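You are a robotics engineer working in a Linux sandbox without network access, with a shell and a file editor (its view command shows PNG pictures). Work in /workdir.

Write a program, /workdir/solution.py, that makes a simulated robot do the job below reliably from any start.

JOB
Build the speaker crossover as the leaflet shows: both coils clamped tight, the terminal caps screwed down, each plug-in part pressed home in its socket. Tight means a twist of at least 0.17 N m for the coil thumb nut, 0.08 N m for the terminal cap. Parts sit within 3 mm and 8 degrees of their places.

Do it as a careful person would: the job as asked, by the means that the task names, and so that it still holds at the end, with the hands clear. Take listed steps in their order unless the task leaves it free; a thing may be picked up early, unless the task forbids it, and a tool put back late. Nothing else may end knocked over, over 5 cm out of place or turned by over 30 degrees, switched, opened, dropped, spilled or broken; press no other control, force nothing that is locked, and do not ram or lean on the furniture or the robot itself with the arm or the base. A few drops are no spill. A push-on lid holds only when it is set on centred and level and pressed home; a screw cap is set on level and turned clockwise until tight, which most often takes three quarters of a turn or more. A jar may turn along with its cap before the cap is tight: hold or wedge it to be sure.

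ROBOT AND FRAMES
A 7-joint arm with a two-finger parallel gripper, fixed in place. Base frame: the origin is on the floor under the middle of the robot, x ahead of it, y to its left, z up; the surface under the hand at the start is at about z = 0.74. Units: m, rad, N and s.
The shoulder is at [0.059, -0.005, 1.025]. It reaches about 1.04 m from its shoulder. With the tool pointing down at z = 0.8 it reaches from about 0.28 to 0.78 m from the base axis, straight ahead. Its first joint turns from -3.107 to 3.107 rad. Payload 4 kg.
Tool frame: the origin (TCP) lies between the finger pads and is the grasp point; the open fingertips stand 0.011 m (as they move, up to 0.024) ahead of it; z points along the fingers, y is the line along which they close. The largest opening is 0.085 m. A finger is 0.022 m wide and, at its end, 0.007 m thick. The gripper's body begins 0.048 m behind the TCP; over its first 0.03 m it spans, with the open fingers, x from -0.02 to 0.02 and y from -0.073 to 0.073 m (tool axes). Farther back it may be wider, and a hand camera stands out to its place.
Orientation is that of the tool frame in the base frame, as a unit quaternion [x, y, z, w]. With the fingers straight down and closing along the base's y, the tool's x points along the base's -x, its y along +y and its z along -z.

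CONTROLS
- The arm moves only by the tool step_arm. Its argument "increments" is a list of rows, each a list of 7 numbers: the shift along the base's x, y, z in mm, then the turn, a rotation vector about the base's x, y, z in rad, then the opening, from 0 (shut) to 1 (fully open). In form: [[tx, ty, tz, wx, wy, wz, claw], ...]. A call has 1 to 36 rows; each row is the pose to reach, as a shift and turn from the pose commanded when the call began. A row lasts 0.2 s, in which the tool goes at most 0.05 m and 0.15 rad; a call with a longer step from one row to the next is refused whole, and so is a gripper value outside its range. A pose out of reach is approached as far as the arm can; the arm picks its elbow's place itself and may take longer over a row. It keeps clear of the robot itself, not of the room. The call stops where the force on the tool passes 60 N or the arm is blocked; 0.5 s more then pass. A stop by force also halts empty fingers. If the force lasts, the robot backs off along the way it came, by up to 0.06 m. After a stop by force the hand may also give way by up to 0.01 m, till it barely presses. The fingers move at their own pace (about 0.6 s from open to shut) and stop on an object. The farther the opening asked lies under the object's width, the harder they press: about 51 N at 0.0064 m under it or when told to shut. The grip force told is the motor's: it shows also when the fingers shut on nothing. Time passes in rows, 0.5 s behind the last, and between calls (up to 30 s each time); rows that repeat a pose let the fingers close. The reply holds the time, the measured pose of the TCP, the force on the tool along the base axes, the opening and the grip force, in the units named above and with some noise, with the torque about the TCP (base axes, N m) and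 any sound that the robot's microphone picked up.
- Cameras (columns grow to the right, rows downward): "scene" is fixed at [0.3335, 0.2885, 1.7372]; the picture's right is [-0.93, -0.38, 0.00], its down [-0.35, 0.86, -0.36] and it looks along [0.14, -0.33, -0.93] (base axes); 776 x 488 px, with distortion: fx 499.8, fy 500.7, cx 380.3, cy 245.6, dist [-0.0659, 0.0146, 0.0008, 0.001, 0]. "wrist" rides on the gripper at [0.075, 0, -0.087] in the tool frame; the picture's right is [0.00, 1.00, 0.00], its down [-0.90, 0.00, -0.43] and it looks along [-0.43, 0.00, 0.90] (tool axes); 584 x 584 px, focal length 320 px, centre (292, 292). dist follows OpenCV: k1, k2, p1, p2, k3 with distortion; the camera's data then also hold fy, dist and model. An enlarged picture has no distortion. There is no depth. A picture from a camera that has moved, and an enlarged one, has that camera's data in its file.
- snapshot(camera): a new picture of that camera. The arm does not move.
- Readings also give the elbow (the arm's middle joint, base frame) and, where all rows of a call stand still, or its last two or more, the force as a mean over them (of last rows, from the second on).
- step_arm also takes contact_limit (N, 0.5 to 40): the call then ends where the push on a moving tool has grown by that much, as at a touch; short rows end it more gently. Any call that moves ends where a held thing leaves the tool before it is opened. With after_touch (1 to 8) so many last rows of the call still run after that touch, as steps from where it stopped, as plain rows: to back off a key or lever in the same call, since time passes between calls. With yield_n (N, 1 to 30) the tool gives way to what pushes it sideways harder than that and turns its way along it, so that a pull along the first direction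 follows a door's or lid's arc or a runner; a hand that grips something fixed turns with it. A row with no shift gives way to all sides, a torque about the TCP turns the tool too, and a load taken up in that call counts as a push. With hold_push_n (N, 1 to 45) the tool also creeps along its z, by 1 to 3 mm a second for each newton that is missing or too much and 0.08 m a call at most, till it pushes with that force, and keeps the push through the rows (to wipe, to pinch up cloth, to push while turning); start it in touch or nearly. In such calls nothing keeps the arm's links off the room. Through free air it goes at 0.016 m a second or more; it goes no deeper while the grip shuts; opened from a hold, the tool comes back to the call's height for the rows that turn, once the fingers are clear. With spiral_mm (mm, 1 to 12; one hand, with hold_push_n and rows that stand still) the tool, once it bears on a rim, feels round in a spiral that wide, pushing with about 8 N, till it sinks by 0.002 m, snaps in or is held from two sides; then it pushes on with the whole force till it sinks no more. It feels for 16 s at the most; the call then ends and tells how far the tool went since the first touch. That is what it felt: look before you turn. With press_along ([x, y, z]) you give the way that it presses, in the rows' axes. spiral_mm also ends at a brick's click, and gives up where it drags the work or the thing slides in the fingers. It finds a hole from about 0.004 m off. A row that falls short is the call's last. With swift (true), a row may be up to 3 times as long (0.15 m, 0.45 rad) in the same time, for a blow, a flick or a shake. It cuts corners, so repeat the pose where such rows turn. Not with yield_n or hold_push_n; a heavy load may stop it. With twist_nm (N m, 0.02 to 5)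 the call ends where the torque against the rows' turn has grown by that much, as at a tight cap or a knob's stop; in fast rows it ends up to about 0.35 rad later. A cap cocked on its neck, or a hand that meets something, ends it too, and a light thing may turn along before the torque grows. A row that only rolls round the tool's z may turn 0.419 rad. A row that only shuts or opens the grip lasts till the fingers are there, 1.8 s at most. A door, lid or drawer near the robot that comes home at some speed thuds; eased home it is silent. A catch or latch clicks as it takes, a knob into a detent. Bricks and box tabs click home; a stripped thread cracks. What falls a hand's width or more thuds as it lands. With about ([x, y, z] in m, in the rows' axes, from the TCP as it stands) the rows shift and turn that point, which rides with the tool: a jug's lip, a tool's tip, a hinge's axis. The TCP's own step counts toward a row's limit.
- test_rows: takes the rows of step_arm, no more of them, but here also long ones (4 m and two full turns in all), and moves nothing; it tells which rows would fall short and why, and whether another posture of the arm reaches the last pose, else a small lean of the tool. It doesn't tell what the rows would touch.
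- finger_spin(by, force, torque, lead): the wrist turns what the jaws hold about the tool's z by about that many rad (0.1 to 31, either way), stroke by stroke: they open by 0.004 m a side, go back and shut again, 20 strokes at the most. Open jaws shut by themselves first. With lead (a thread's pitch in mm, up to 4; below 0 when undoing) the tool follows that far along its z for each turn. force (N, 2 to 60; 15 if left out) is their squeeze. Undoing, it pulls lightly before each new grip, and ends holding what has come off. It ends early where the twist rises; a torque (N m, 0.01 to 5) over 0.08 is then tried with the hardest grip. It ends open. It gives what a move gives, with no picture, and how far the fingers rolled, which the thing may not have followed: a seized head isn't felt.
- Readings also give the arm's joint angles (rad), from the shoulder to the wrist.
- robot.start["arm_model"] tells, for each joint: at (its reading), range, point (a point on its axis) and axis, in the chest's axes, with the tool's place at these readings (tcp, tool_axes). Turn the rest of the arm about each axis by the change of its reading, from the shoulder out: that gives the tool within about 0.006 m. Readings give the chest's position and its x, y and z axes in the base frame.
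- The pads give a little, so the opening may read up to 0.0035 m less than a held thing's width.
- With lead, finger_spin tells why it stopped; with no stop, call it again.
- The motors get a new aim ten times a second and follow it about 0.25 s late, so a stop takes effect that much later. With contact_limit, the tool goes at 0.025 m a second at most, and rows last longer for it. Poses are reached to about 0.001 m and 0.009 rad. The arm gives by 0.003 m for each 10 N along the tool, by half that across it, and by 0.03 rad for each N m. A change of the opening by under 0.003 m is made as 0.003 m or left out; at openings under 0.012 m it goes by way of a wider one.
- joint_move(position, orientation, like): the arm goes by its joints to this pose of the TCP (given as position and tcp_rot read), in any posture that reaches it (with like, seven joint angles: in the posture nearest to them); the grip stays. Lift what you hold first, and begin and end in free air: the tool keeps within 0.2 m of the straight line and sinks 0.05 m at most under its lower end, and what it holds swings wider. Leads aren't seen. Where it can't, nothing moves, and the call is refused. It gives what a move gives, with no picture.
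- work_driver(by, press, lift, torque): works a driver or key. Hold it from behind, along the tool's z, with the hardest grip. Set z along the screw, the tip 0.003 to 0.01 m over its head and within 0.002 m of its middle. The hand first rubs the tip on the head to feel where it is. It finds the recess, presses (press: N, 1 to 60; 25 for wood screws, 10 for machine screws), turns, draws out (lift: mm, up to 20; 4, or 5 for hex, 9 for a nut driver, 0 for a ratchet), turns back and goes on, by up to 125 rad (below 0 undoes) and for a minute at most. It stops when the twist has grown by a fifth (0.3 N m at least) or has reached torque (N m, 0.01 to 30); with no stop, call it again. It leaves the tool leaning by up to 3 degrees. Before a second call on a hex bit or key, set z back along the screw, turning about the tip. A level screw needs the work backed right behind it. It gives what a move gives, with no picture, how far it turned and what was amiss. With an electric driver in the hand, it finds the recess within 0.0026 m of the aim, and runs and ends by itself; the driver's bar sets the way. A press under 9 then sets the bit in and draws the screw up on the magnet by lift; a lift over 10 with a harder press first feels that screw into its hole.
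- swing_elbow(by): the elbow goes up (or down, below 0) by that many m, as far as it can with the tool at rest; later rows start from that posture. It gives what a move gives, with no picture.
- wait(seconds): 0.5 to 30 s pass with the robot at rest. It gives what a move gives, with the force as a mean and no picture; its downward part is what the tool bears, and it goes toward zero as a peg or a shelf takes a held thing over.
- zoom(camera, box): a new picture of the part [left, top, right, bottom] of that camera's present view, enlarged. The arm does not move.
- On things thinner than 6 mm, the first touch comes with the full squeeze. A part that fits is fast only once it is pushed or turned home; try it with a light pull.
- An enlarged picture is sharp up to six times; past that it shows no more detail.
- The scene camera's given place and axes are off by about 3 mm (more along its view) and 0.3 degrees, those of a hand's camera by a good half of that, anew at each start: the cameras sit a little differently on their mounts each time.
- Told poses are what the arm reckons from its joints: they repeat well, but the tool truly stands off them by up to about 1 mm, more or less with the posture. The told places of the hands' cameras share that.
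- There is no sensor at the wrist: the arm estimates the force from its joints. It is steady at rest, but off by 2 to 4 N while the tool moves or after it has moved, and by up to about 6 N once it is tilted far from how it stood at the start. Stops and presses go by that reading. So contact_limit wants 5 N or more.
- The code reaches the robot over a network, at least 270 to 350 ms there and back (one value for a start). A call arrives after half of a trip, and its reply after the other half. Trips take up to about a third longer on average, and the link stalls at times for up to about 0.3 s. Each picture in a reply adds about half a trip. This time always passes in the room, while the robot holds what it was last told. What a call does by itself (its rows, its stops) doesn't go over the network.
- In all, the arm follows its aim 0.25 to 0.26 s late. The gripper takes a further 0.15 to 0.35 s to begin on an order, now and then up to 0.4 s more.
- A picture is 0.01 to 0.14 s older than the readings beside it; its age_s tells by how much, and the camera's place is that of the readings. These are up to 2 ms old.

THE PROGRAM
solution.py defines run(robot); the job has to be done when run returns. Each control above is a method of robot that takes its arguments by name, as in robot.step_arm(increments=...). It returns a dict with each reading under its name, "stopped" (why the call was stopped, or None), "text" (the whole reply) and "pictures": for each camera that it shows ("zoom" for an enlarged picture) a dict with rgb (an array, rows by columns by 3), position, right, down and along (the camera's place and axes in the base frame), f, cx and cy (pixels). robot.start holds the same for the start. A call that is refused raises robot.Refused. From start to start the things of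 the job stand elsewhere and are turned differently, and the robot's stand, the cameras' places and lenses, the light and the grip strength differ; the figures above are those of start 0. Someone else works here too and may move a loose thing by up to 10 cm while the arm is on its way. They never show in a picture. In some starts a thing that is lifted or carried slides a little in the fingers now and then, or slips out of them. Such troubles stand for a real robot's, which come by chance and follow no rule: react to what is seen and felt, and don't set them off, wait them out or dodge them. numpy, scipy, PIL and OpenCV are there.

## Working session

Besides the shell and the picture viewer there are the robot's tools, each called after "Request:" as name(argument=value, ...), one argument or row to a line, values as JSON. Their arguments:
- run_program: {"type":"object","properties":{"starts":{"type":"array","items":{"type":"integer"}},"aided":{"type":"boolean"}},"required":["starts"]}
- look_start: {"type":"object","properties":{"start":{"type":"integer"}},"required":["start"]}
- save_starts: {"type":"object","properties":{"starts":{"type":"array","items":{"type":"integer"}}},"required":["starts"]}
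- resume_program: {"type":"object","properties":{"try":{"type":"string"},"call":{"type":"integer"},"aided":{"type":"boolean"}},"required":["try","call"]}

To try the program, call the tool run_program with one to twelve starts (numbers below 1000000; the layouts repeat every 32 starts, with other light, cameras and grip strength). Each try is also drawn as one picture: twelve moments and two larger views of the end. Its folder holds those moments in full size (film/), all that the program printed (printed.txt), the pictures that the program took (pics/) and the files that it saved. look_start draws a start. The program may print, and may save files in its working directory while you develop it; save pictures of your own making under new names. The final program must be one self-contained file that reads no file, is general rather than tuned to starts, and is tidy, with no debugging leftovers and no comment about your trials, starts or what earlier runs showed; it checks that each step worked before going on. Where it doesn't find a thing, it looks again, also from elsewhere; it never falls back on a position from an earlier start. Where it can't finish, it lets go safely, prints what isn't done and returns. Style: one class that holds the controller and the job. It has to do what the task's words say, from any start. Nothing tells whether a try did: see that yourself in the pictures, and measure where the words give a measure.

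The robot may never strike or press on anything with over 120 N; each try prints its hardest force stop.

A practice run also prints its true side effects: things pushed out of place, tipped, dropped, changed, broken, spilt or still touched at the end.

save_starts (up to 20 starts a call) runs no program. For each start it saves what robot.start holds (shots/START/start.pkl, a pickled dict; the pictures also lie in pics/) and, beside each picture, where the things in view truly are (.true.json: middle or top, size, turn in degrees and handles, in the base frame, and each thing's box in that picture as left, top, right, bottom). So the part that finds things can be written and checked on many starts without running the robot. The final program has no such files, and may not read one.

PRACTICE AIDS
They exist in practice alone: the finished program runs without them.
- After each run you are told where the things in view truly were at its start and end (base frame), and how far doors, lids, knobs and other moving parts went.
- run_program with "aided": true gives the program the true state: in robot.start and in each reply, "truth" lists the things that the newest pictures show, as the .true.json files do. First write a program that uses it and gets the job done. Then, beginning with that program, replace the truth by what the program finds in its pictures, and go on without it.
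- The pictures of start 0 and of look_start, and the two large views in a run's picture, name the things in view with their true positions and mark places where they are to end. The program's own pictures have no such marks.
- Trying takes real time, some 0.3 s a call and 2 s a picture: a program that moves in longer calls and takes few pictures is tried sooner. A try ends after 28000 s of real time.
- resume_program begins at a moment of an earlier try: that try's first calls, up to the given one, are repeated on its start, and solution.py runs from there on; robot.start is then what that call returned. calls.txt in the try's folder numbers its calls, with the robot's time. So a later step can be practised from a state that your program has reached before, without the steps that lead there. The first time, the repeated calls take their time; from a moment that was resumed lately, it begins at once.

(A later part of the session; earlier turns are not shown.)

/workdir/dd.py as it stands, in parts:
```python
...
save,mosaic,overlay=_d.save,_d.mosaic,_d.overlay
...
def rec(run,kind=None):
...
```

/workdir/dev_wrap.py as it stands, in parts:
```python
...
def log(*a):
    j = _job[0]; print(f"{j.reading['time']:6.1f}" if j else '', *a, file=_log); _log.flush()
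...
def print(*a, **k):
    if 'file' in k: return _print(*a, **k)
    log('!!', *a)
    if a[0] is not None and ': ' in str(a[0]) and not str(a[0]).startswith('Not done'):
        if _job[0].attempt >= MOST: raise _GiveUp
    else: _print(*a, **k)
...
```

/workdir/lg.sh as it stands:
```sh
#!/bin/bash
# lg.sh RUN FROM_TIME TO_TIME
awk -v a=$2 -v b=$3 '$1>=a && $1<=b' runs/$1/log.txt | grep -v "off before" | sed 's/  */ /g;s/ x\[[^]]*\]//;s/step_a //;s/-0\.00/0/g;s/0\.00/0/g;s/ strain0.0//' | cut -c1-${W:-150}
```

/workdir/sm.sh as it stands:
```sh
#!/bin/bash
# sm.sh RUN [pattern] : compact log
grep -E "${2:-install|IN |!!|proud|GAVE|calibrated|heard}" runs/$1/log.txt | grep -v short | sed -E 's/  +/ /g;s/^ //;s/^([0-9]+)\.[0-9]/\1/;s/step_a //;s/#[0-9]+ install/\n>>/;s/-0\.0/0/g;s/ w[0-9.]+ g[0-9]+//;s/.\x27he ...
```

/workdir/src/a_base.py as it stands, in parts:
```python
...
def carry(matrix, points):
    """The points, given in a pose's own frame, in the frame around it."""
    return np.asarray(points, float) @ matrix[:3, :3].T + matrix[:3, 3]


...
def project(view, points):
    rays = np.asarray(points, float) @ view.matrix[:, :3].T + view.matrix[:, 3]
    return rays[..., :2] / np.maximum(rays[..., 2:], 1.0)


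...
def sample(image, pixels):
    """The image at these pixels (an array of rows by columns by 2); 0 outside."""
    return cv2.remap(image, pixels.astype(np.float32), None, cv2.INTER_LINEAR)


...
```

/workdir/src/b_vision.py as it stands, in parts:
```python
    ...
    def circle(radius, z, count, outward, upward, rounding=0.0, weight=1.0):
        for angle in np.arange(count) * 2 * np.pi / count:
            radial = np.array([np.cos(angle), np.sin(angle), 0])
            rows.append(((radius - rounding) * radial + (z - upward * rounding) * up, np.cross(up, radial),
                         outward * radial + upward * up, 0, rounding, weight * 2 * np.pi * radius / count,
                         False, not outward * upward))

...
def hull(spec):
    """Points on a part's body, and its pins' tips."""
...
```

```bash
cd /workdir && cat > /tmp/slide.py <<'E'
import re,sys,numpy as np
for run in sys.argv[1:]:
    L=open(f'runs/{run}/log.txt').read().split('\n'); name=None; first=False; out=[]
    for i,l in enumerate(L):
        if ' mount ' in l: name=l.split('mount ')[1]; first=True; e0=None
        if ' held ' in l and 'err' in l and first and e0 is None: e0=l.split('rot ')[1]
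        if 'IN False' in l and first:
            first=False
            nx=next((m for m in L[i+1:i+4] if ' held ' in m),None)
            if nx and 'err' in nx:
                v=lambda s,k: np.array(re.search(k+r' ?\[([^\]]*)\]',s).group(1).split(),float)
                off=v(l,'False'); true=v(nx,' d')-v(nx,'err')
                print(run[9:],l.split()[0][:-2],name[:4],'pre',e0.replace('-0.0','0'),'|',' '.join(L[i-1].split()[2:5]),'| endz %.1f'%(off[2]+true[2]),'slide %.1f'%true[2],nx.split()[-1])
E
python /tmp/slide.py 027_start{0,1,2,4,5,7,9,15} | cut -c1-170 | head -70
```

```text
0 1782 midr pre [0.0 0.0 16.4] err[-1.6 -1.4 0.3] tilt0/0 | 8.0:15 5.2:15 2.1:17 | endz 4.2 slide 6.6 tilt6/7
0 2005 midr pre [0.8 -0.5 0] err[0.0 0.8 -0.3] tilt0/1 | 7.5:12 6.1:18 3.1:15 | endz 4.7 slide 8.4 tilt2/0
0 2116 midr pre [1.7 -1.0 0.0] err[-0.2 -0.5 -0.1] tilt0/2 | 6.7:10 4.8:15 2.8:16 | endz 4.2 slide 8.2 tilt6/19
0 2395 bass pre [-1.0 -1.7 2.7] err[0.2 -0.2 -0.5] tilt0/2 | 7.8:12 5.9:17 3.4:18 | endz 8.0 slide 12.5 tilt1/0
1 1390 rela pre [0 0 0.0] err[-0.4 0.4 -0.3] tilt0/0 | 8.1:14 7.8:18 7.6:22 | endz 4.2 slide 6.2 tilt16/24
1 1758 midr pre [-0.5 2.4 7.0] err[0.7 0.8 -0.7] tilt0/2 | 7.0:13 5.1:15 2.2:14 | endz 5.7 slide 7.3 tilt1/0
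1 2121 midr pre [-0.4 0.6 -2.2] err[-0.7 -0.5 0.1] tilt1/1 | 6.3:12 4.7:14 2.4:15 | endz 6.3 slide 8.0 tilt2/0
1 2289 midr pre [-0.7 1.2 -1.1] err[0.0 -0.1 -0.1] tilt0/1 | 9.0:16 8.4:20 7.8:21 | endz 7.3 slide 10.7 tilt1/0
1 2451 midr pre [-1.3 2.1 -2.0] err[-0.4 0.1 -0.2] tilt0/3 | 6.6:9 4.4:12 2.2:14 | endz 4.9 slide 6.6 tilt8/11
1 2638 midr pre [0 0.1 -4.1] err[0.2 -0.2 0.5] tilt2/0 | 6.9:12 5.0:13 2.9:17 | endz 4.7 slide 6.4 tilt6/11
1 2824 midr pre [-0.4 1.2 -8.6] err[0.1 -0.4 0.2] tilt1/1 | 6.8:12 4.0:13 1.4:13 | endz 6.4 slide 8.5 tilt1/0
1 3016 midr pre [-0.8 1.3 -4.2] err[0.2 -0.6 0.2] tilt0/1 | 6.3:13 5.1:15 2.5:16 | endz 3.9 slide 7.6 tilt5/0
1 3232 bass pre [-0.4 -1.4 4.0] err[0.4 -0.6 0.2] tilt1/2 | 7.5:10 5.0:11 2.7:11 | endz 3.6 slide 5.1 tilt7/2
1 3427 bass pre [-0.1 -0.2 -1.6] err[0 -0.9 0.7] tilt0/0 | 7.5:8 5.0:13 2.6:10 | endz 2.9 slide 6.9 tilt3/0
1 3652 bass pre [-0.4 -1.5 -1.5] err[-0.4 0.1 0.2] tilt0/1 | 7.1:8 5.4:10 2.5:11 | endz 3.2 slide 6.6 tilt1/0
1 3843 bass pre [0 -0.7 0.7] err[0.3 -0.5 1.1] tilt0/1 | 6.8:9 4.8:7 2.1:9 | endz 4.8 slide 6.9 tilt1/0
1 4041 bass pre [0.1 -0.4 4.3] err[0.5 0.4 0.6] tilt0/0 | 8.0:10 5.5:11 3.1:11 | endz 2.5 slide 6.3 tilt1/0
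1 4220 bass pre [0.1 -0.3 3.0] err[1.0 -0.5 0.6] tilt0/0 | 7.6:10 4.5:10 2.5:13 | endz 1.5 slide 6.2 tilt2/1
1 4397 bass pre [0.1 -0.3 1.8] err[0.3 -0.4 0.7] tilt0/1 | 9.9:12 5.4:10 3.1:12 | endz 0.9 slide 6.0 tilt3/1
1 4591 bass pre [0.1 -0.3 4.8] err[0.2 -0.6 0.7] tilt1/0 | 6.9:9 4.7:9 2.5:9 | endz 3.1 slide 7.0 tilt2/0
2 1488 rela pre [0 0.0 0.0] err[1.3 0.5 1.0] tilt0/0 | 8.3:12 8.2:17 8.0:21 | endz 3.5 slide 5.4 tilt12/23
2 1743 rela pre [0.0 0.0 0] err[1.4 0.3 0.7] tilt0/0 | 8.4:18 7.8:24 7.4:30 | endz 3.3 slide 5.2 tilt4/0
2 1833 rela pre [0 0.0 0] err[1.2 -0.5 0.3] tilt0/0 | 7.9:16 7.6:21 7.2:28 | endz 3.6 slide 5.8 tilt10/9
2 1970 rela pre [0 0 0.0] err[0.8 0.0 -0.1] tilt0/0 | 7.2:15 7.1:22 6.7:27 | endz 3.7 slide 5.9 tilt4/0
2 2048 rela pre [0.0 0 0.0] err[1.3 0 0.8] tilt0/0 | 7.5:16 7.5:22 7.3:28 | endz 4.0 slide 7.9 tilt4/0
2 2371 film pre [0 0.0 0] err[0.6 -0.4 0.6] tilt0/0 | 8.1:13 7.9:19 7.7:22 | endz 3.3 slide 5.8 tilt12/12
2 2500 film pre [0.0 0.0 0.0] err[1.0 0.8 0.9] tilt0/0 | 8.3:15 8.2:20 7.9:25 | endz 2.9 slide 4.7 tilt13/13
2 2679 midr pre [0 0 3.0] err[1.5 -0.2 0.1] tilt0/0 | 5.1:11 3.1:12 -1.5:10 | endz 0.6 slide 3.3 tilt3/0
2 3073 bass pre [0.0 0 1.9] err[0.9 0.2 0.4] tilt1/0 | 7.3:11 5.3:13 2.4:11 | endz 4.2 slide 6.6 tilt1/0
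2 3244 bass pre [0 0.0 -1.1] err[0.5 0.0 0.0] tilt0/0 | 7.2:12 5.6:12 3.2:14 | endz 5.1 slide 7.2 tilt0/0
2 3417 bass pre [0.0 0 -0.8] err[0.4 0 0.5] tilt0/0 | 8.1:13 6.2:13 4.2:15 | endz 5.1 slide 9.2 tilt0/0
2 3572 bass pre [0 0 5.5] err[0.5 0.3 0.0] tilt0/0 | 7.5:10 5.4:12 2.8:11 | endz 4.9 slide 7.3 tilt1/3
2 3690 bass pre [0 0.0 6.7] err[0.9 0.7 0.5] tilt0/0 | 7.9:13 6.0:13 2.1:13 | endz 5.0 slide 7.4 tilt1/0
2 3875 bass pre [0 0.0 -0.3] err[0.3 0.5 0.0] tilt0/0 | 7.0:7 5.2:13 2.6:13 | endz 4.2 slide 6.0 tilt2/0
4 1608 rela pre [0.0 0.0 0.0] err[-0.3 0 -0.5] tilt0/0 | 8.0:13 7.7:16 7.5:22 | endz 4.6 slide 7.6 tilt16/10
4 1804 rela pre [0 0.0 0] err[-0.5 0.3 -0.4] tilt0/0 | 8.1:13 7.9:16 7.4:21 | endz 4.8 slide 7.1 tilt15/15
4 1909 rela pre [0 0.0 0] err[-0.4 0.6 0.1] tilt0/0 | 8.0:11 7.7:14 7.5:20 | endz 3.7 slide 6.4 tilt11/0
4 2339 midr pre [0.0 0.0 -4.4] err[1.7 -1.4 -1.1] tilt0/0 | 6.9:10 4.8:15 1.6:14 | endz 6.0 slide 8.6 tilt9/7
4 2535 bass pre [0.0 0.9 4.3] err[0.4 -0.4 -0.3] tilt0/1 | 5.4:10 3.1:6 0.9:10 | endz 3.0 slide 6.7 tilt4/0
4 2640 bass pre [0.0 0.0 0.0] err[0.1 0.6 -0.2] tilt0/0 | 6.3:11 3.8:12 1.4:13 | endz 2.3 slide 6.1 tilt2/0
4 2783 bass pre [0 0.0 3.0] err[0.2 0.3 0.2] tilt0/0 | 6.5:9 3.2:10 1.3:13 | endz 3.0 slide 5.9 tilt1/0
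4 2953 bass pre [0.0 0.1 4.3] err[0.4 0.4 -0.1] tilt0/0 | 6.4:11 3.8:10 1.5:11 | endz 2.6 slide 5.4 tilt0/0
4 3119 bass pre [0 0.0 -0.8] err[-0.3 -0.3 -0.3] tilt1/0 | 6.5:10 3.8:9 1.6:12 | endz 1.5 slide 4.7 tilt0/0
4 3330 bass pre [0 0.0 3.2] err[-0.7 0.5 -1.2] tilt0/0 | 8.1:14 7.6:17 6.9:21 | endz 8.0 slide 10.9 tilt1/0
4 3495 bass pre [0.0 0.0 -3.9] err[0.1 0.1 -0.7] tilt0/0 | 8.7:13 8.4:17 8.2:20 | endz 7.5 slide 9.8 tilt1/0
7 1392 rela pre [0.0 0.0 0.0] err[0 0.2 0.2] tilt1/0 | 8.0:11 7.5:17 7.0:20 | endz 5.4 slide 6.3 tilt21/0
7 1725 midr pre [0.0 -0.1 -8.9] err[-0.5 -0.4 0.3] tilt0/0 | 7.5:12 5.5:15 2.3:14 | endz 3.7 slide 5.7 tilt1/0
7 1934 midr pre [-0.4 1.2 -6.6] err[-0.2 0.1 -0.1] tilt1/1 | 7.0:13 4.6:14 2.0:16 | endz 5.9 slide 7.7 tilt2/16
7 2102 midr pre [0.1 -0.1 3.2] err[-0.2 0.5 0] tilt0/0 | 7.2:12 5.2:15 2.3:15 | endz 3.8 slide 7.9 tilt3/15
7 2289 midr pre [-0.6 0.9 -10.6] err[0.4 0.6 0.9] tilt3/1 | 8.1:12 6.4:15 3.4:16 | endz 3.8 slide 7.0 tilt2/0
7 2418 midr pre [0.5 -0.5 6.0] err[-0.6 -0.7 0.1] tilt1/1 | 7.7:11 4.9:16 1.7:14 | endz 4.6 slide 6.8 tilt7/4
7 2552 midr pre [1.4 -2.2 -4.6] err[-0.5 0.5 0.4] tilt0/2 | 7.6:12 5.5:14 3.3:16 | endz 3.2 slide 6.5 tilt2/0
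7 2687 midr pre [0.6 -1.0 -4.3] err[-0.7 0 0.5] tilt0/1 | 7.7:12 6.7:16 3.4:17 | endz 3.2 slide 5.7 tilt1/2
9 2068 midr pre [0.6 2.9 -7.3] err[0.4 -0.6 -0.2] tilt0/3 | 6.9:9 5.1:14 2.3:12 | endz 4.2 slide 5.8 tilt3/0
9 2252 bass pre [-0.5 -1.9 -2.7] err[-2.0 1.1 -1.4] tilt1/2 | 6.8:6 5.6:8 3.9:11 | endz 5.4 slide 8.6 tilt1/0
9 2406 bass pre [-0.5 -2.0 0] err[-0.7 -0.4 0.0] tilt0/2 | 7.1:8 6.6:10 4.8:12 | endz 3.9 slide 7.0 tilt1/0
9 2691 bass pre [-0.4 0.8 0.3] err[-0.4 0.3 -0.4] tilt0/1 | 7.4:12 6.9:18 3.7:13 | endz 4.9 slide 6.3 tilt5/0
9 2814 bass pre [-0.9 1.5 -4.9] err[-0.1 -0.4 -0.5] tilt0/2 | 8.7:12 8.8:20 8.4:22 | endz 7.4 slide 10.0 tilt0/0
9 2932 bass pre [0.8 -0.8 4.3] err[-0.1 0.5 -0.3] tilt0/1 | 6.8:10 6.0:14 3.5:13 | endz 4.5 slide 8.7 tilt4/8
9 3100 bass pre [0.8 -0.5 2.1] err[0.5 0.6 -0.6] tilt0/1 | 7.1:10 5.8:13 3.8:13 | endz 4.8 slide 8.7 tilt5/9
15 1657 film pre [0 0.0 0] err[-0.6 -0.1 0.5] tilt0/0 | 7.7:12 7.4:16 6.1:20 | endz 2.6 slide 5.4 tilt8/8
15 1829 midr pre [0.0 0.0 -13.3] err[-1.1 0.8 -0.3] tilt0/0 | 5.1:9 2.7:10 -0.6:10 | endz 1.9 slide 4.0 tilt2/0
15 2048 bass pre [0.7 -0.2 0.4] err[-1.2 -0.2 0.4] tilt1/1 | 5.6:7 4.0:10 -0.0:10 | endz 1.6 slide 3.0 tilt1/2
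```

```bash
cd /workdir; ls -la --time-style=full-iso runs/027_start5 runs/027_start15 runs/027_start1 | cut -c24-; ls -la --time-style=full-iso runs/027_start5/pics | tail -4 | cut -c24-; ls runs/027_start5/pics | wc -l; nproc; free -g; W=1500 ./sm.sh 027_start7 "install|IN |!!|GAVE|calibrated|heard|press|proud" | grep -E "relay|film"; W=2500 ./sm.sh 027_start9 "install|IN |!!|GAVE|calibrated|heard|press|proud" | grep -E "midr"
```

```text
nt     4096 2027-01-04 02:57:59.677818994 +0000 .
nt     4096 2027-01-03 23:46:18.901269185 +0000 ..
nt    43503 1970-01-01 00:00:00.000000000 +0000 calls.txt
nt 17651778 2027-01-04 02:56:15.561814017 +0000 data.pkl
nt     4096 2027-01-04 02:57:59.561818989 +0000 film
nt  1739358 1970-01-01 00:00:00.000000000 +0000 film.png
nt    62584 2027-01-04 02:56:15.551235795 +0000 log.txt
nt    24576 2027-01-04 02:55:36.449841159 +0000 pics
nt       88 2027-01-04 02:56:15.551235795 +0000 printed.txt
nt    84680 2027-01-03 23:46:01.591443885 +0000 solution.py



nt    4096 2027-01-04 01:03:28.345490501 +0000 .
nt    4096 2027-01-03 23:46:18.901269185 +0000 ..
nt   16225 1970-01-01 00:00:00.000000000 +0000 calls.txt
nt 8576371 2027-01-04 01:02:50.197488678 +0000 data.pkl
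nt    4096 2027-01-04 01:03:28.265490497 +0000 film
nt 1467021 1970-01-01 00:00:00.000000000 +0000 film.png
nt   18964 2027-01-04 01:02:50.192807776 +0000 log.txt
nt   12288 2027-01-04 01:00:33.263213585 +0000 pics
nt      24 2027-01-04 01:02:50.192807776 +0000 printed.txt
nt   84680 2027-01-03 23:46:00.318469218 +0000 solution.py



nt    4096 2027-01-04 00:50:11.593452412 +0000 .
nt    4096 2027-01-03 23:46:18.901269185 +0000 ..
nt   13194 1970-01-01 00:00:00.000000000 +0000 calls.txt
nt    4096 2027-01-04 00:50:11.497452407 +0000 film
nt 1546680 1970-01-01 00:00:00.000000000 +0000 film.png
nt   16093 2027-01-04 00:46:03.182479496 +0000 log.txt
nt    4096 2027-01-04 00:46:16.253336513 +0000 pics
nt       0 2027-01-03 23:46:17.127758016 +0000 printed.txt
nt   84680 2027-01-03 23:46:16.520089360 +0000 solution.py
t    197 1970-01-01 00:00:00.000000000 +0000 675_zoom.json
t 371684 1970-01-01 00:00:00.000000000 +0000 675_zoom.png
t    199 1970-01-01 00:00:00.000000000 +0000 687_zoom.json
t 370216 1970-01-01 00:00:00.000000000 +0000 687_zoom.png
178
2
               total        used        free      shared  buff/cache   available
Mem:               3           0           3           0           0           3
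Swap:              0           0           0
>> relay|1392 press 8.0:11 7.5:17 7.0:20 5.0:23 4.1:26 2.6:28 2.0:30 -0.6:32 0.6:4 |1392 IN False [-0.5 5.5 -0.9] lean35 head-90|1414 press 1.3:1 1.1:6 1.0:12 0.3:14 -0.6:19 -0.4:3 |1414 IN False [-0.1 1.5 -1.8] lean35 head-90|1433 press 1.4:2 0.5:6 -0.1:10 0.1:3 |1433 IN False [0.2 -0.4 -1.4] lean6 head-91|1435 !! it does not go on|1437 !! no room for the hand|1441 !! no room for the hand|1445 !! no room for the hand|1448 !! no room for the hand|1452 !! no room for the hand|1456 !! no room for the hand|1459 !! no room for the hand|1459 GAVE UP relay|1463 
>> film capacitor|1624 press 7.6:14 5.9:18 5.5:22 1.1:20 1.3:5 SNAP|1624 IN True [-0.1 0 -0.2] lean35 head-90|1635 proud -0.27|1642 press 2.5:24 2.6:3 SNAP|1651 proud -0.47|1653 
>> midrange capacitor|1893 #720 [101.1 -36.5 130.3] F[1 -3 0] row 9: the held thing left the tool thud|1893 !! stopped in row 9: the held thing left the tool|1976 calibrated 15 [-0.2 0.6 0.0] 07|2068 press 6.9:9 5.1:14 2.3:12 -0.2:16 -0.2:6 |2068 IN False [-1.4 0.5 -1.6] lean30 head-7|2100 press 7.3:12 6.2:15 3.3:17 1.1:14 -1.9:16 -1.9:4 |2100 IN False [-0.9 0.3 -3.3] lean30 head-10|2138 press 8.0:13 5.3:15 2.9:14 0.7:16 0.6:20 -1.7:19 -1.7:4 |2138 IN False [-6.0 -0.6 -3.1] lean30 head-4|2141 !! it does not go on|2143 !! no room for the hand|2147 !! no room for the hand|2150 !! no room for the hand|2154 !! no room for the hand|2158 !! no room for the hand|2161 !! no room for the hand|2161 GAVE UP midrange capacitor|2165 
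```

```bash
cd /workdir && cat dd.py; cat /tmp/v3.py; cat /tmp/ed.py
```

```text
"""offline access to a dev run's data.pkl"""
import sys,glob,pickle,time,re
import numpy as np,cv2
exec(''.join(open(f'/workdir/src/{f}.py').read() for f in ('a_base','b_vision','c_plan','d_arm','e_job')))
import devdata as _d
save,mosaic,overlay=_d.save,_d.mosaic,_d.overlay
np.set_printoptions(precision=1,suppress=True,linewidth=200)
SPEC={s.name:s for s in KIT}
def rec(run,kind=None):
    d=pickle.load(open(f'/workdir/runs/{run}/data.pkl','rb'))['data']
    out=[]
    for r in d:
        if kind in (None,r['kind']):
            r['views']=[View(cv2.imdecode(v[0],1),v[1],v[2]) for v in r['views']];r['run']=run
            if 'spec' in r: r['spec']=SPEC[r['spec']]
            out.append(r)
    return out
import sys;sys.path.insert(0,'/workdir')
from dd import *
ims=[]
def low(run,name): return [r for r in rec(run,'held') if r['spec'].name.startswith(name) and np.linalg.norm(r['expected'][:3,3]-seat_of(r['spec'])[:3,3])<10]
L=[]
for a in sys.argv[1:]:
    run,name,idx=a.split(':');R=low(run,name);L+=[R[int(i)] for i in idx.split(',')]
for r in L:
    v=r['views'][0];P=np.add(r['spec'].place,(0,0,4));c=project(v,P);e=np.linalg.norm(project(v,P+r['hand'][:3,1])-c)
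    z=400/(e*36);M=np.array([[z,0,200-z*c[0]],[0,z,120-z*c[1]]]);im=cv2.warpAffine(v.rgb,M,(400,240),flags=cv2.INTER_CUBIC)
    im=np.clip(255*(im/255.)**0.6,0,255).astype('u1')[::-1,::-1].copy()
    cv2.putText(im,f"{r['run']} #{r['n']} t{r['truth']['tilt']}",(2,12),0,.45,(255,255,255),1,cv2.LINE_AA)
    ims.append(im)
save(ims,4)
class F:
    def __init__(s,n): s.n='/workdir/'+n; s.s=open(s.n).read()
    def rep(s,a,b,count=1):
        assert a in s.s, a
        s.s=s.s.replace(a,b,count); return s
    def between(s,a,b,new):
        i=s.s.index(a); j=s.s.index(b,i); s.s=s.s[:i]+new+s.s[j:]; return s
    def __enter__(s): return s
    def __exit__(s,t,*a):
        if t is None: open(s.n,'w').write(s.s)
```

View /workdir/runs/027_start7/film.png

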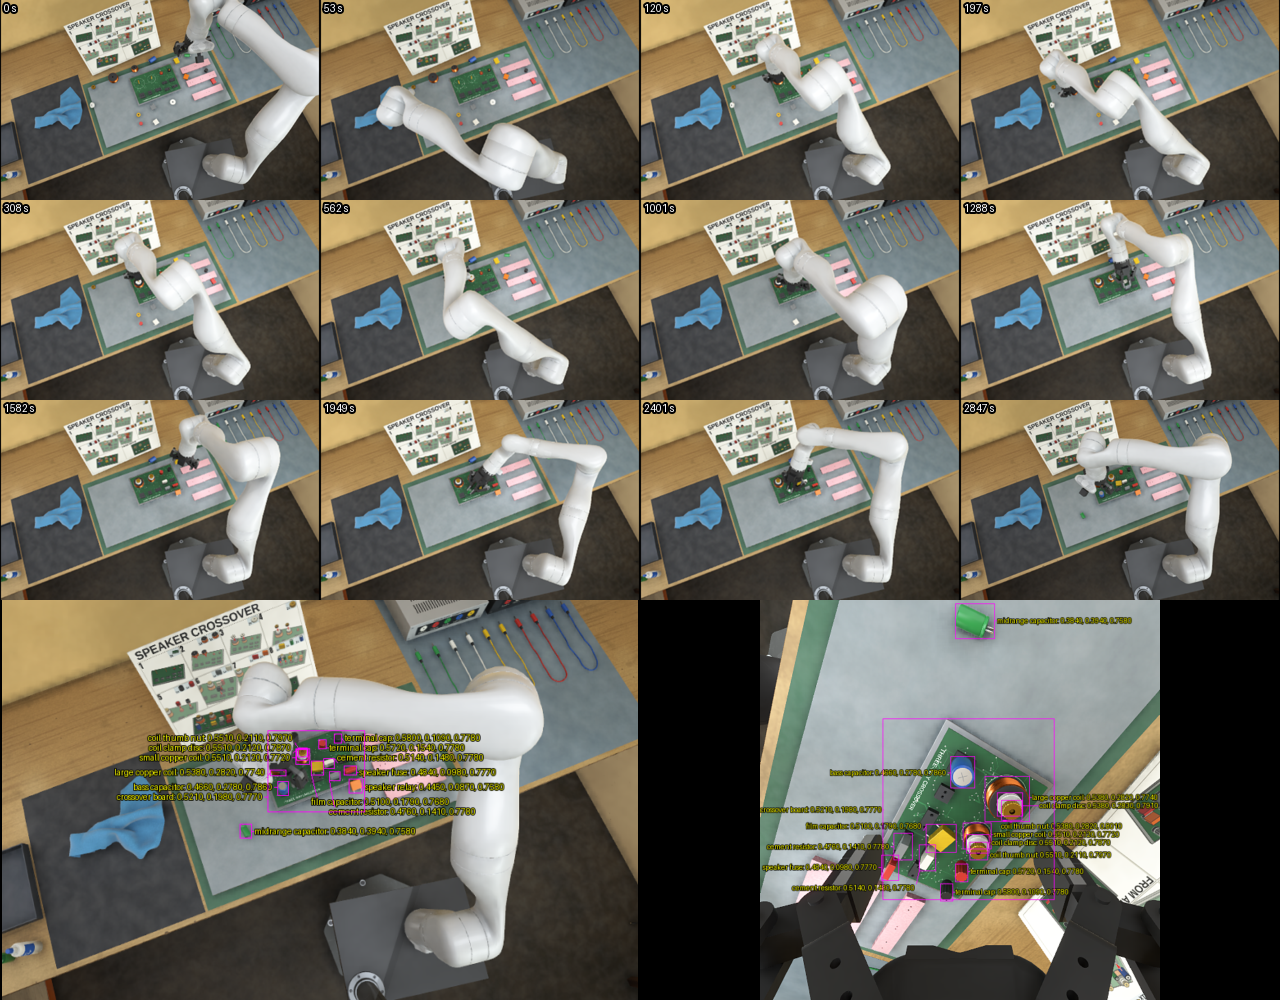

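```bash
cd /workdir && ./lg.sh 027_start7 1690 1810 | cut -c1-200; cat > /tmp/v6.py <<'E'
import sys;sys.path.insert(0,'/workdir')
from dd import *
ims=[]
def t2n(run,t):
    n=0
    for l in open(f'/workdir/runs/{run}/calls.txt'):
        p=l.split()
        if p[0].isdigit() and float(p[1])<=t: n=int(p[0])
    return n
for a in sys.argv[1:]:
    run,t=a.split(':');n=t2n(run,float(t));r=[r for r in rec(run,'held') if r['n']<=n][-1]
    v=r['views'][0];im=np.clip(255*(v.rgb/255.)**0.7,0,255).astype('u1').copy();s=r['spec']
    for T,c in ((r['T'],(255,0,0)),):
        for p in project(v,carry(T,hull(s)[1])): cv2.circle(im,(int(p[0]*8),int(p[1]*8)),16,c,-1,cv2.LINE_AA,3)
        for p in project(v,carry(T,hull(s)[0][:48])): cv2.circle(im,(int(p[0]*8),int(p[1]*8)),8,c,-1,cv2.LINE_AA,3)
    im=cv2.resize(im[::-1,::-1],(380,380),interpolation=cv2.INTER_AREA)
    cv2.putText(im,a,(2,12),0,.45,(255,255,255),1,cv2.LINE_AA);ims.append(im)
save(ims,4)
E
OMP_NUM_THREADS=1 python /tmp/v6.py 027_start7:1725 027_start7:1803 027_start7:1934 027_start0:2395 027_start1:2289 027_start4:3330 027_start4:3495 027_start9:2814
```

```text
1725.4 press 7.5:12 5.5:15 2.3:14 -0.8:16 -0.6:4 
1725.4 IN False [-1.4 0.6 -2.0] lean35 head174
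1728.0 held F[-3 -1 -1] d [-0.2 -0.3 5.5] rot [-0.0 0.0 -5.8] err[-0.7 -0.6 -0.2] tilt1/0
1756.4 press 7.5:14 3.9:12 1.7:13 0.5:18 -0.5:22 -0.5:3 
1756.4 IN False [2.9 0.5 -2.0] lean35 head-180
1759.0 held F[0 -0 -1] d [-0.2 -0.1 6.8] rot [-0.0 -0.0 -0.2] err[-1.9 -0.8 -0.9] tilt8/0
1803.4 press 6.4:12 5.7:18 5.0:21 4.0:24 3.1:33 2.1:33 1.3:40 0.6:43 -0.6:51 -0.4:4 
1803.4 IN False [8.4 0.8 -1.9] lean35 head180
1806.1 !! midrange capacitor: it does not go on
1806.1 #638 free_hand 
1808.2 held F[-0 -2 -0] d [-0.0 0.7 0.3] rot [-0.0 0.0 2.7] err[-3.0 -0.1 -4.6] tilt56/0
1808.2 #640 set_down 
```

View /workdir/pics/a.png

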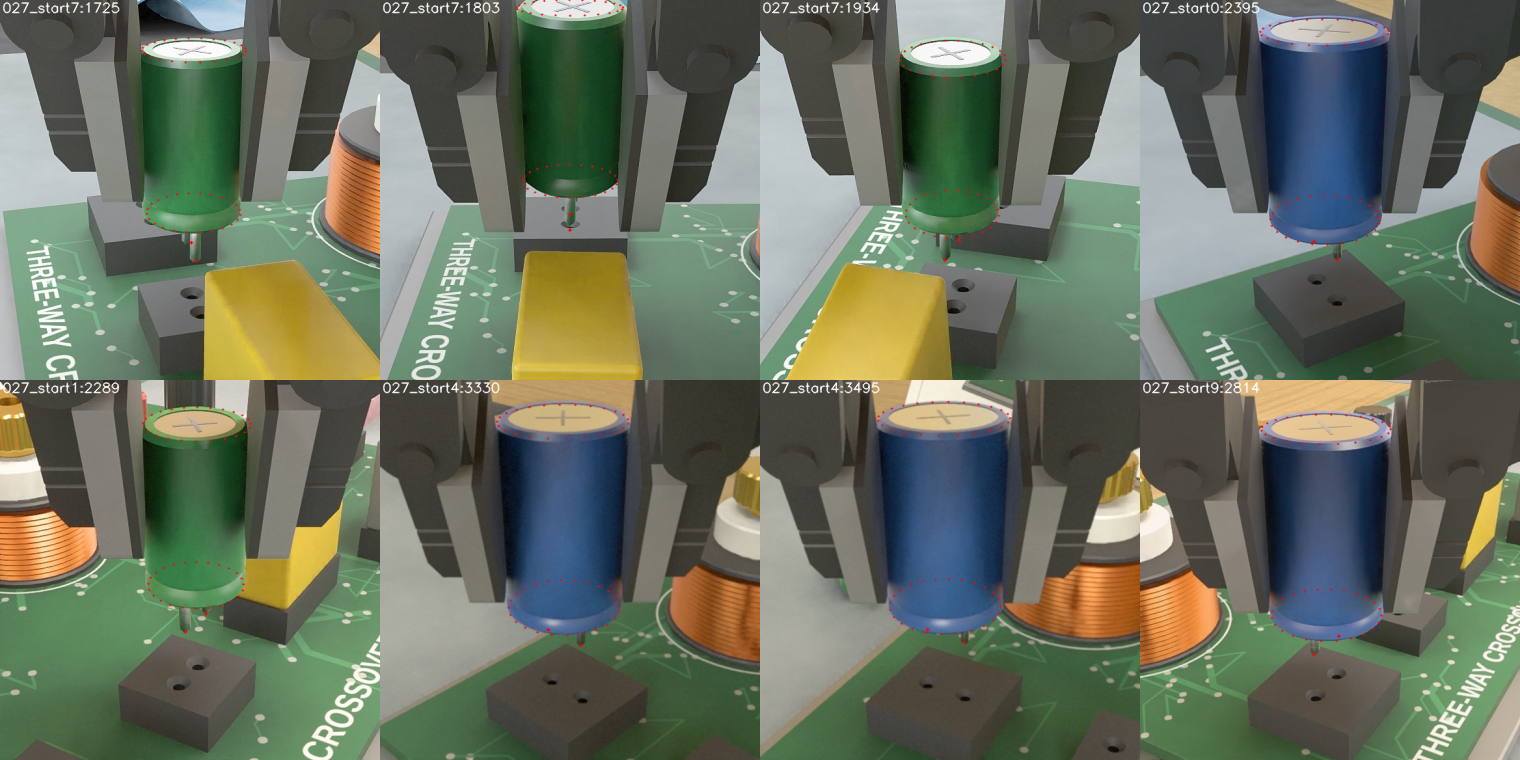

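```bash
cd /workdir && cat > /tmp/c1.py <<'E'
import sys;sys.path.insert(0,'/workdir')
from dd import *
R=[]
for s in (0,1,2,4,7,9,15):
    d=rec(f'027_start{s}');prev=None
    for r in d:
        if r['kind']=='held' and prev=='loose' and r['spec'].round and r['spec'].pitch: R.append(r)
        prev=r['kind']
pickle.dump([{k:(v if k not in('views','spec') else tuple(v[0]) if k=='views' else v.name) for k,v in r.items()} for r in R],open('/tmp/round.pkl','wb'))
ims=[]
for r in R[::2][:36]:
    s=r['spec'];g=np.linspace(-12,12,160);x,y=np.meshgrid(g,-g)
    im=sample(r['views'][0].rgb,project(r['views'][0],carry(r['T'],np.dstack([x,y,0*x+s.size[2]/2])))).copy()
    cv2.putText(im,f"{r['run'][9:]}#{r['n']}",(2,12),0,.4,(255,255,0),1);ims.append(im)
print(len(R));save(ims,9)
E
OMP_NUM_THREADS=1 python /tmp/c1.py
```

```text
54
```

View /workdir/pics/a.png

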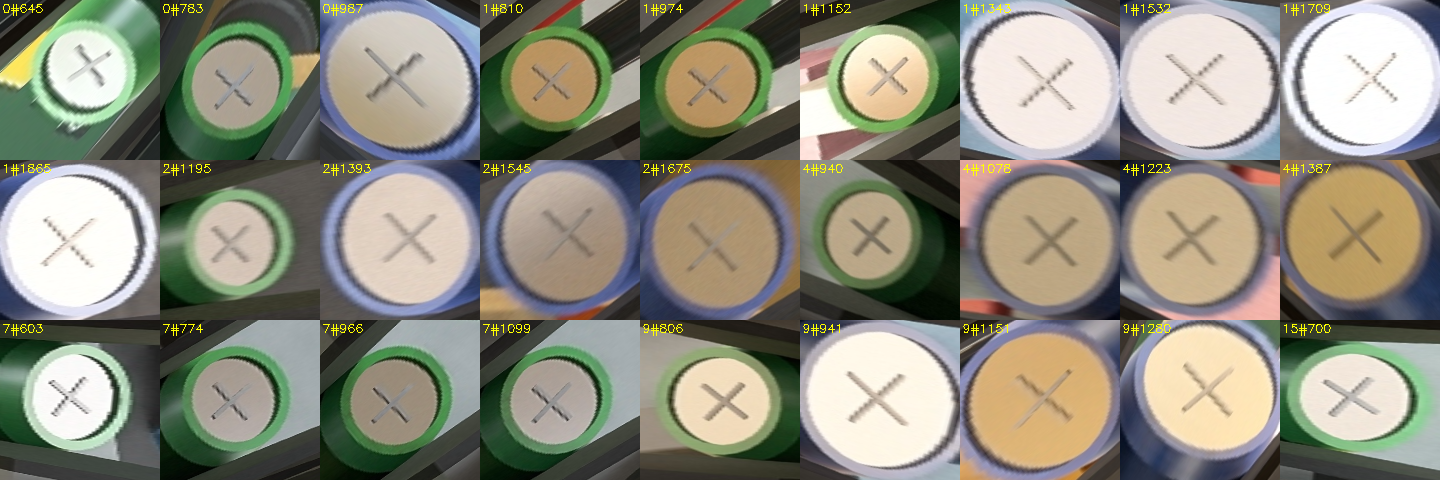

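```bash
cd /workdir && grep -E " g[1-9]" runs/027_start1/log.txt | head -9 | cut -c1-100;  cat > solution.py <<'E'
def run(robot):
    w = robot.start['width']*1000
    print(w, robot.start['gripper_force'])
    for under in (10, 14, 20, w):
        r = robot.step_arm(increments=[[0,0,0,0,0,0,(w-under)/85]]*4)
        print(under, r['width'], r['gripper_force'])
E
```

```text
 114.1    #62 step_a [-172.0 72.2 36.1] F[1 -2 3] w52.4 g40  
 126.4    #69 step_a 8 [-79.9 31.6 88.6] F[2 -2 1] w52.4 g40  
 131.5    #70 step_a 8 [-80.1 31.7 48.0] F[-0 -2 3] w52.4 g40  
 143.2    #75 step_a 7 [-79.9 48.0 70.3] F[0 -2 3] w0.0 g41 row 19: TOUCH 
 167.0    #90 step_a [-240.2 95.5 38.2] F[2 -0 1] w37.9 g30  
 176.5    #94 step_a 6 [-180.0 -27.5 38.1] F[1 -1 2] w37.9 g30 row 13: TOUCH 
 198.8    #107 step_a [-182.8 -23.1 36.2] F[1 0 3] w37.9 g30  
 211.6    #114 step_a 8 [-8.0 31.9 84.5] F[1 -1 1] w37.9 g30  
 216.5    #115 step_a 8 [-7.6 32.3 48.2] F[-1 -1 3] w37.9 g30  
```

Request:
resume_program(
  try="027_start1",
  call=90,
)

```text
start 1: the program ran to its end; ended at 174 s after 4 calls; force stops 0; side effects: cross mid is still touched; picture: runs/028_start1/film.png
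truly, at the start (base frame, m): large copper coil middle [0.69, 0.313, 0.762], turned 5.0 degrees; coil clamp disc middle [0.417, 0.481, 0.753], turned -86.0 degrees; small copper coil middle [0.725, 0.38, 0.76], turned -164.0 degrees; coil clamp disc middle [0.567, 0.41, 0.753], turned 153.0 degrees; coil thumb nut middle [0.591, 0.456, 0.755], turned -107.0 degrees; coil thumb nut middle [0.384, 0.154, 0.755], turned 38.0 degrees; terminal cap middle [0.45, 0.254, 0.758], turned 55.0 degrees; terminal cap middle [0.451, 0.364, 0.758], turned 150.0 degrees; bass capacitor middle [0.783, 0.283, 0.753], turned 37.0 degrees; midrange capacitor middle [0.565, -0.023, 0.758], turned -31.0 degrees; film capacitor middle [0.643, -0.111, 0.756], turned -145.0 degrees; cement resistor middle [0.622, -0.179, 0.754], turned -108.0 degrees; cement resistor middle [0.662, -0.192, 0.754], turned 7.0 degrees; speaker relay middle [0.354, -0.017, 0.753], turned -171.0 degrees; speaker fuse middle [0.38, 0.055, 0.754], turned 56.0 degrees; grey job board middle [0.547, 0.154, 0.749], turned -95.0 degrees
truly, at the end (base frame, m): large copper coil middle [0.641, 0.226, 0.774], turned -3.0 degrees; coil clamp disc middle [0.417, 0.481, 0.753], turned -86.0 degrees; small copper coil middle [0.725, 0.381, 0.76], turned -164.0 degrees; coil clamp disc middle [0.567, 0.41, 0.753], turned 153.0 degrees; coil thumb nut middle [0.591, 0.456, 0.755], turned -107.0 degrees; coil thumb nut middle [0.384, 0.154, 0.755], turned 38.0 degrees; terminal cap middle [0.45, 0.254, 0.758], turned 55.0 degrees; terminal cap middle [0.451, 0.364, 0.758], turned 150.0 degrees; bass capacitor middle [0.783, 0.283, 0.753], turned 37.0 degrees; film capacitor middle [0.643, -0.111, 0.756], turned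 -145.0 degrees; cement resistor middle [0.622, -0.179, 0.754], turned -108.0 degrees; cement resistor middle [0.662, -0.192, 0.754], turned 7.0 degrees; speaker fuse middle [0.38, 0.055, 0.754], turned 56.0 degrees; crossover board middle [0.602, 0.149, 0.777], turned -95.0 degrees; crossover leaflet middle [0.891, 0.149, 0.873], turned -100.0 degrees; grey job board middle [0.547, 0.154, 0.749], turned -95.0 degrees
37.900000000000006 30.5
10 0.0379 50.1
14 0.0379 49.4
20 0.0379 49.8
37.900000000000006 0.0379 50.0
```

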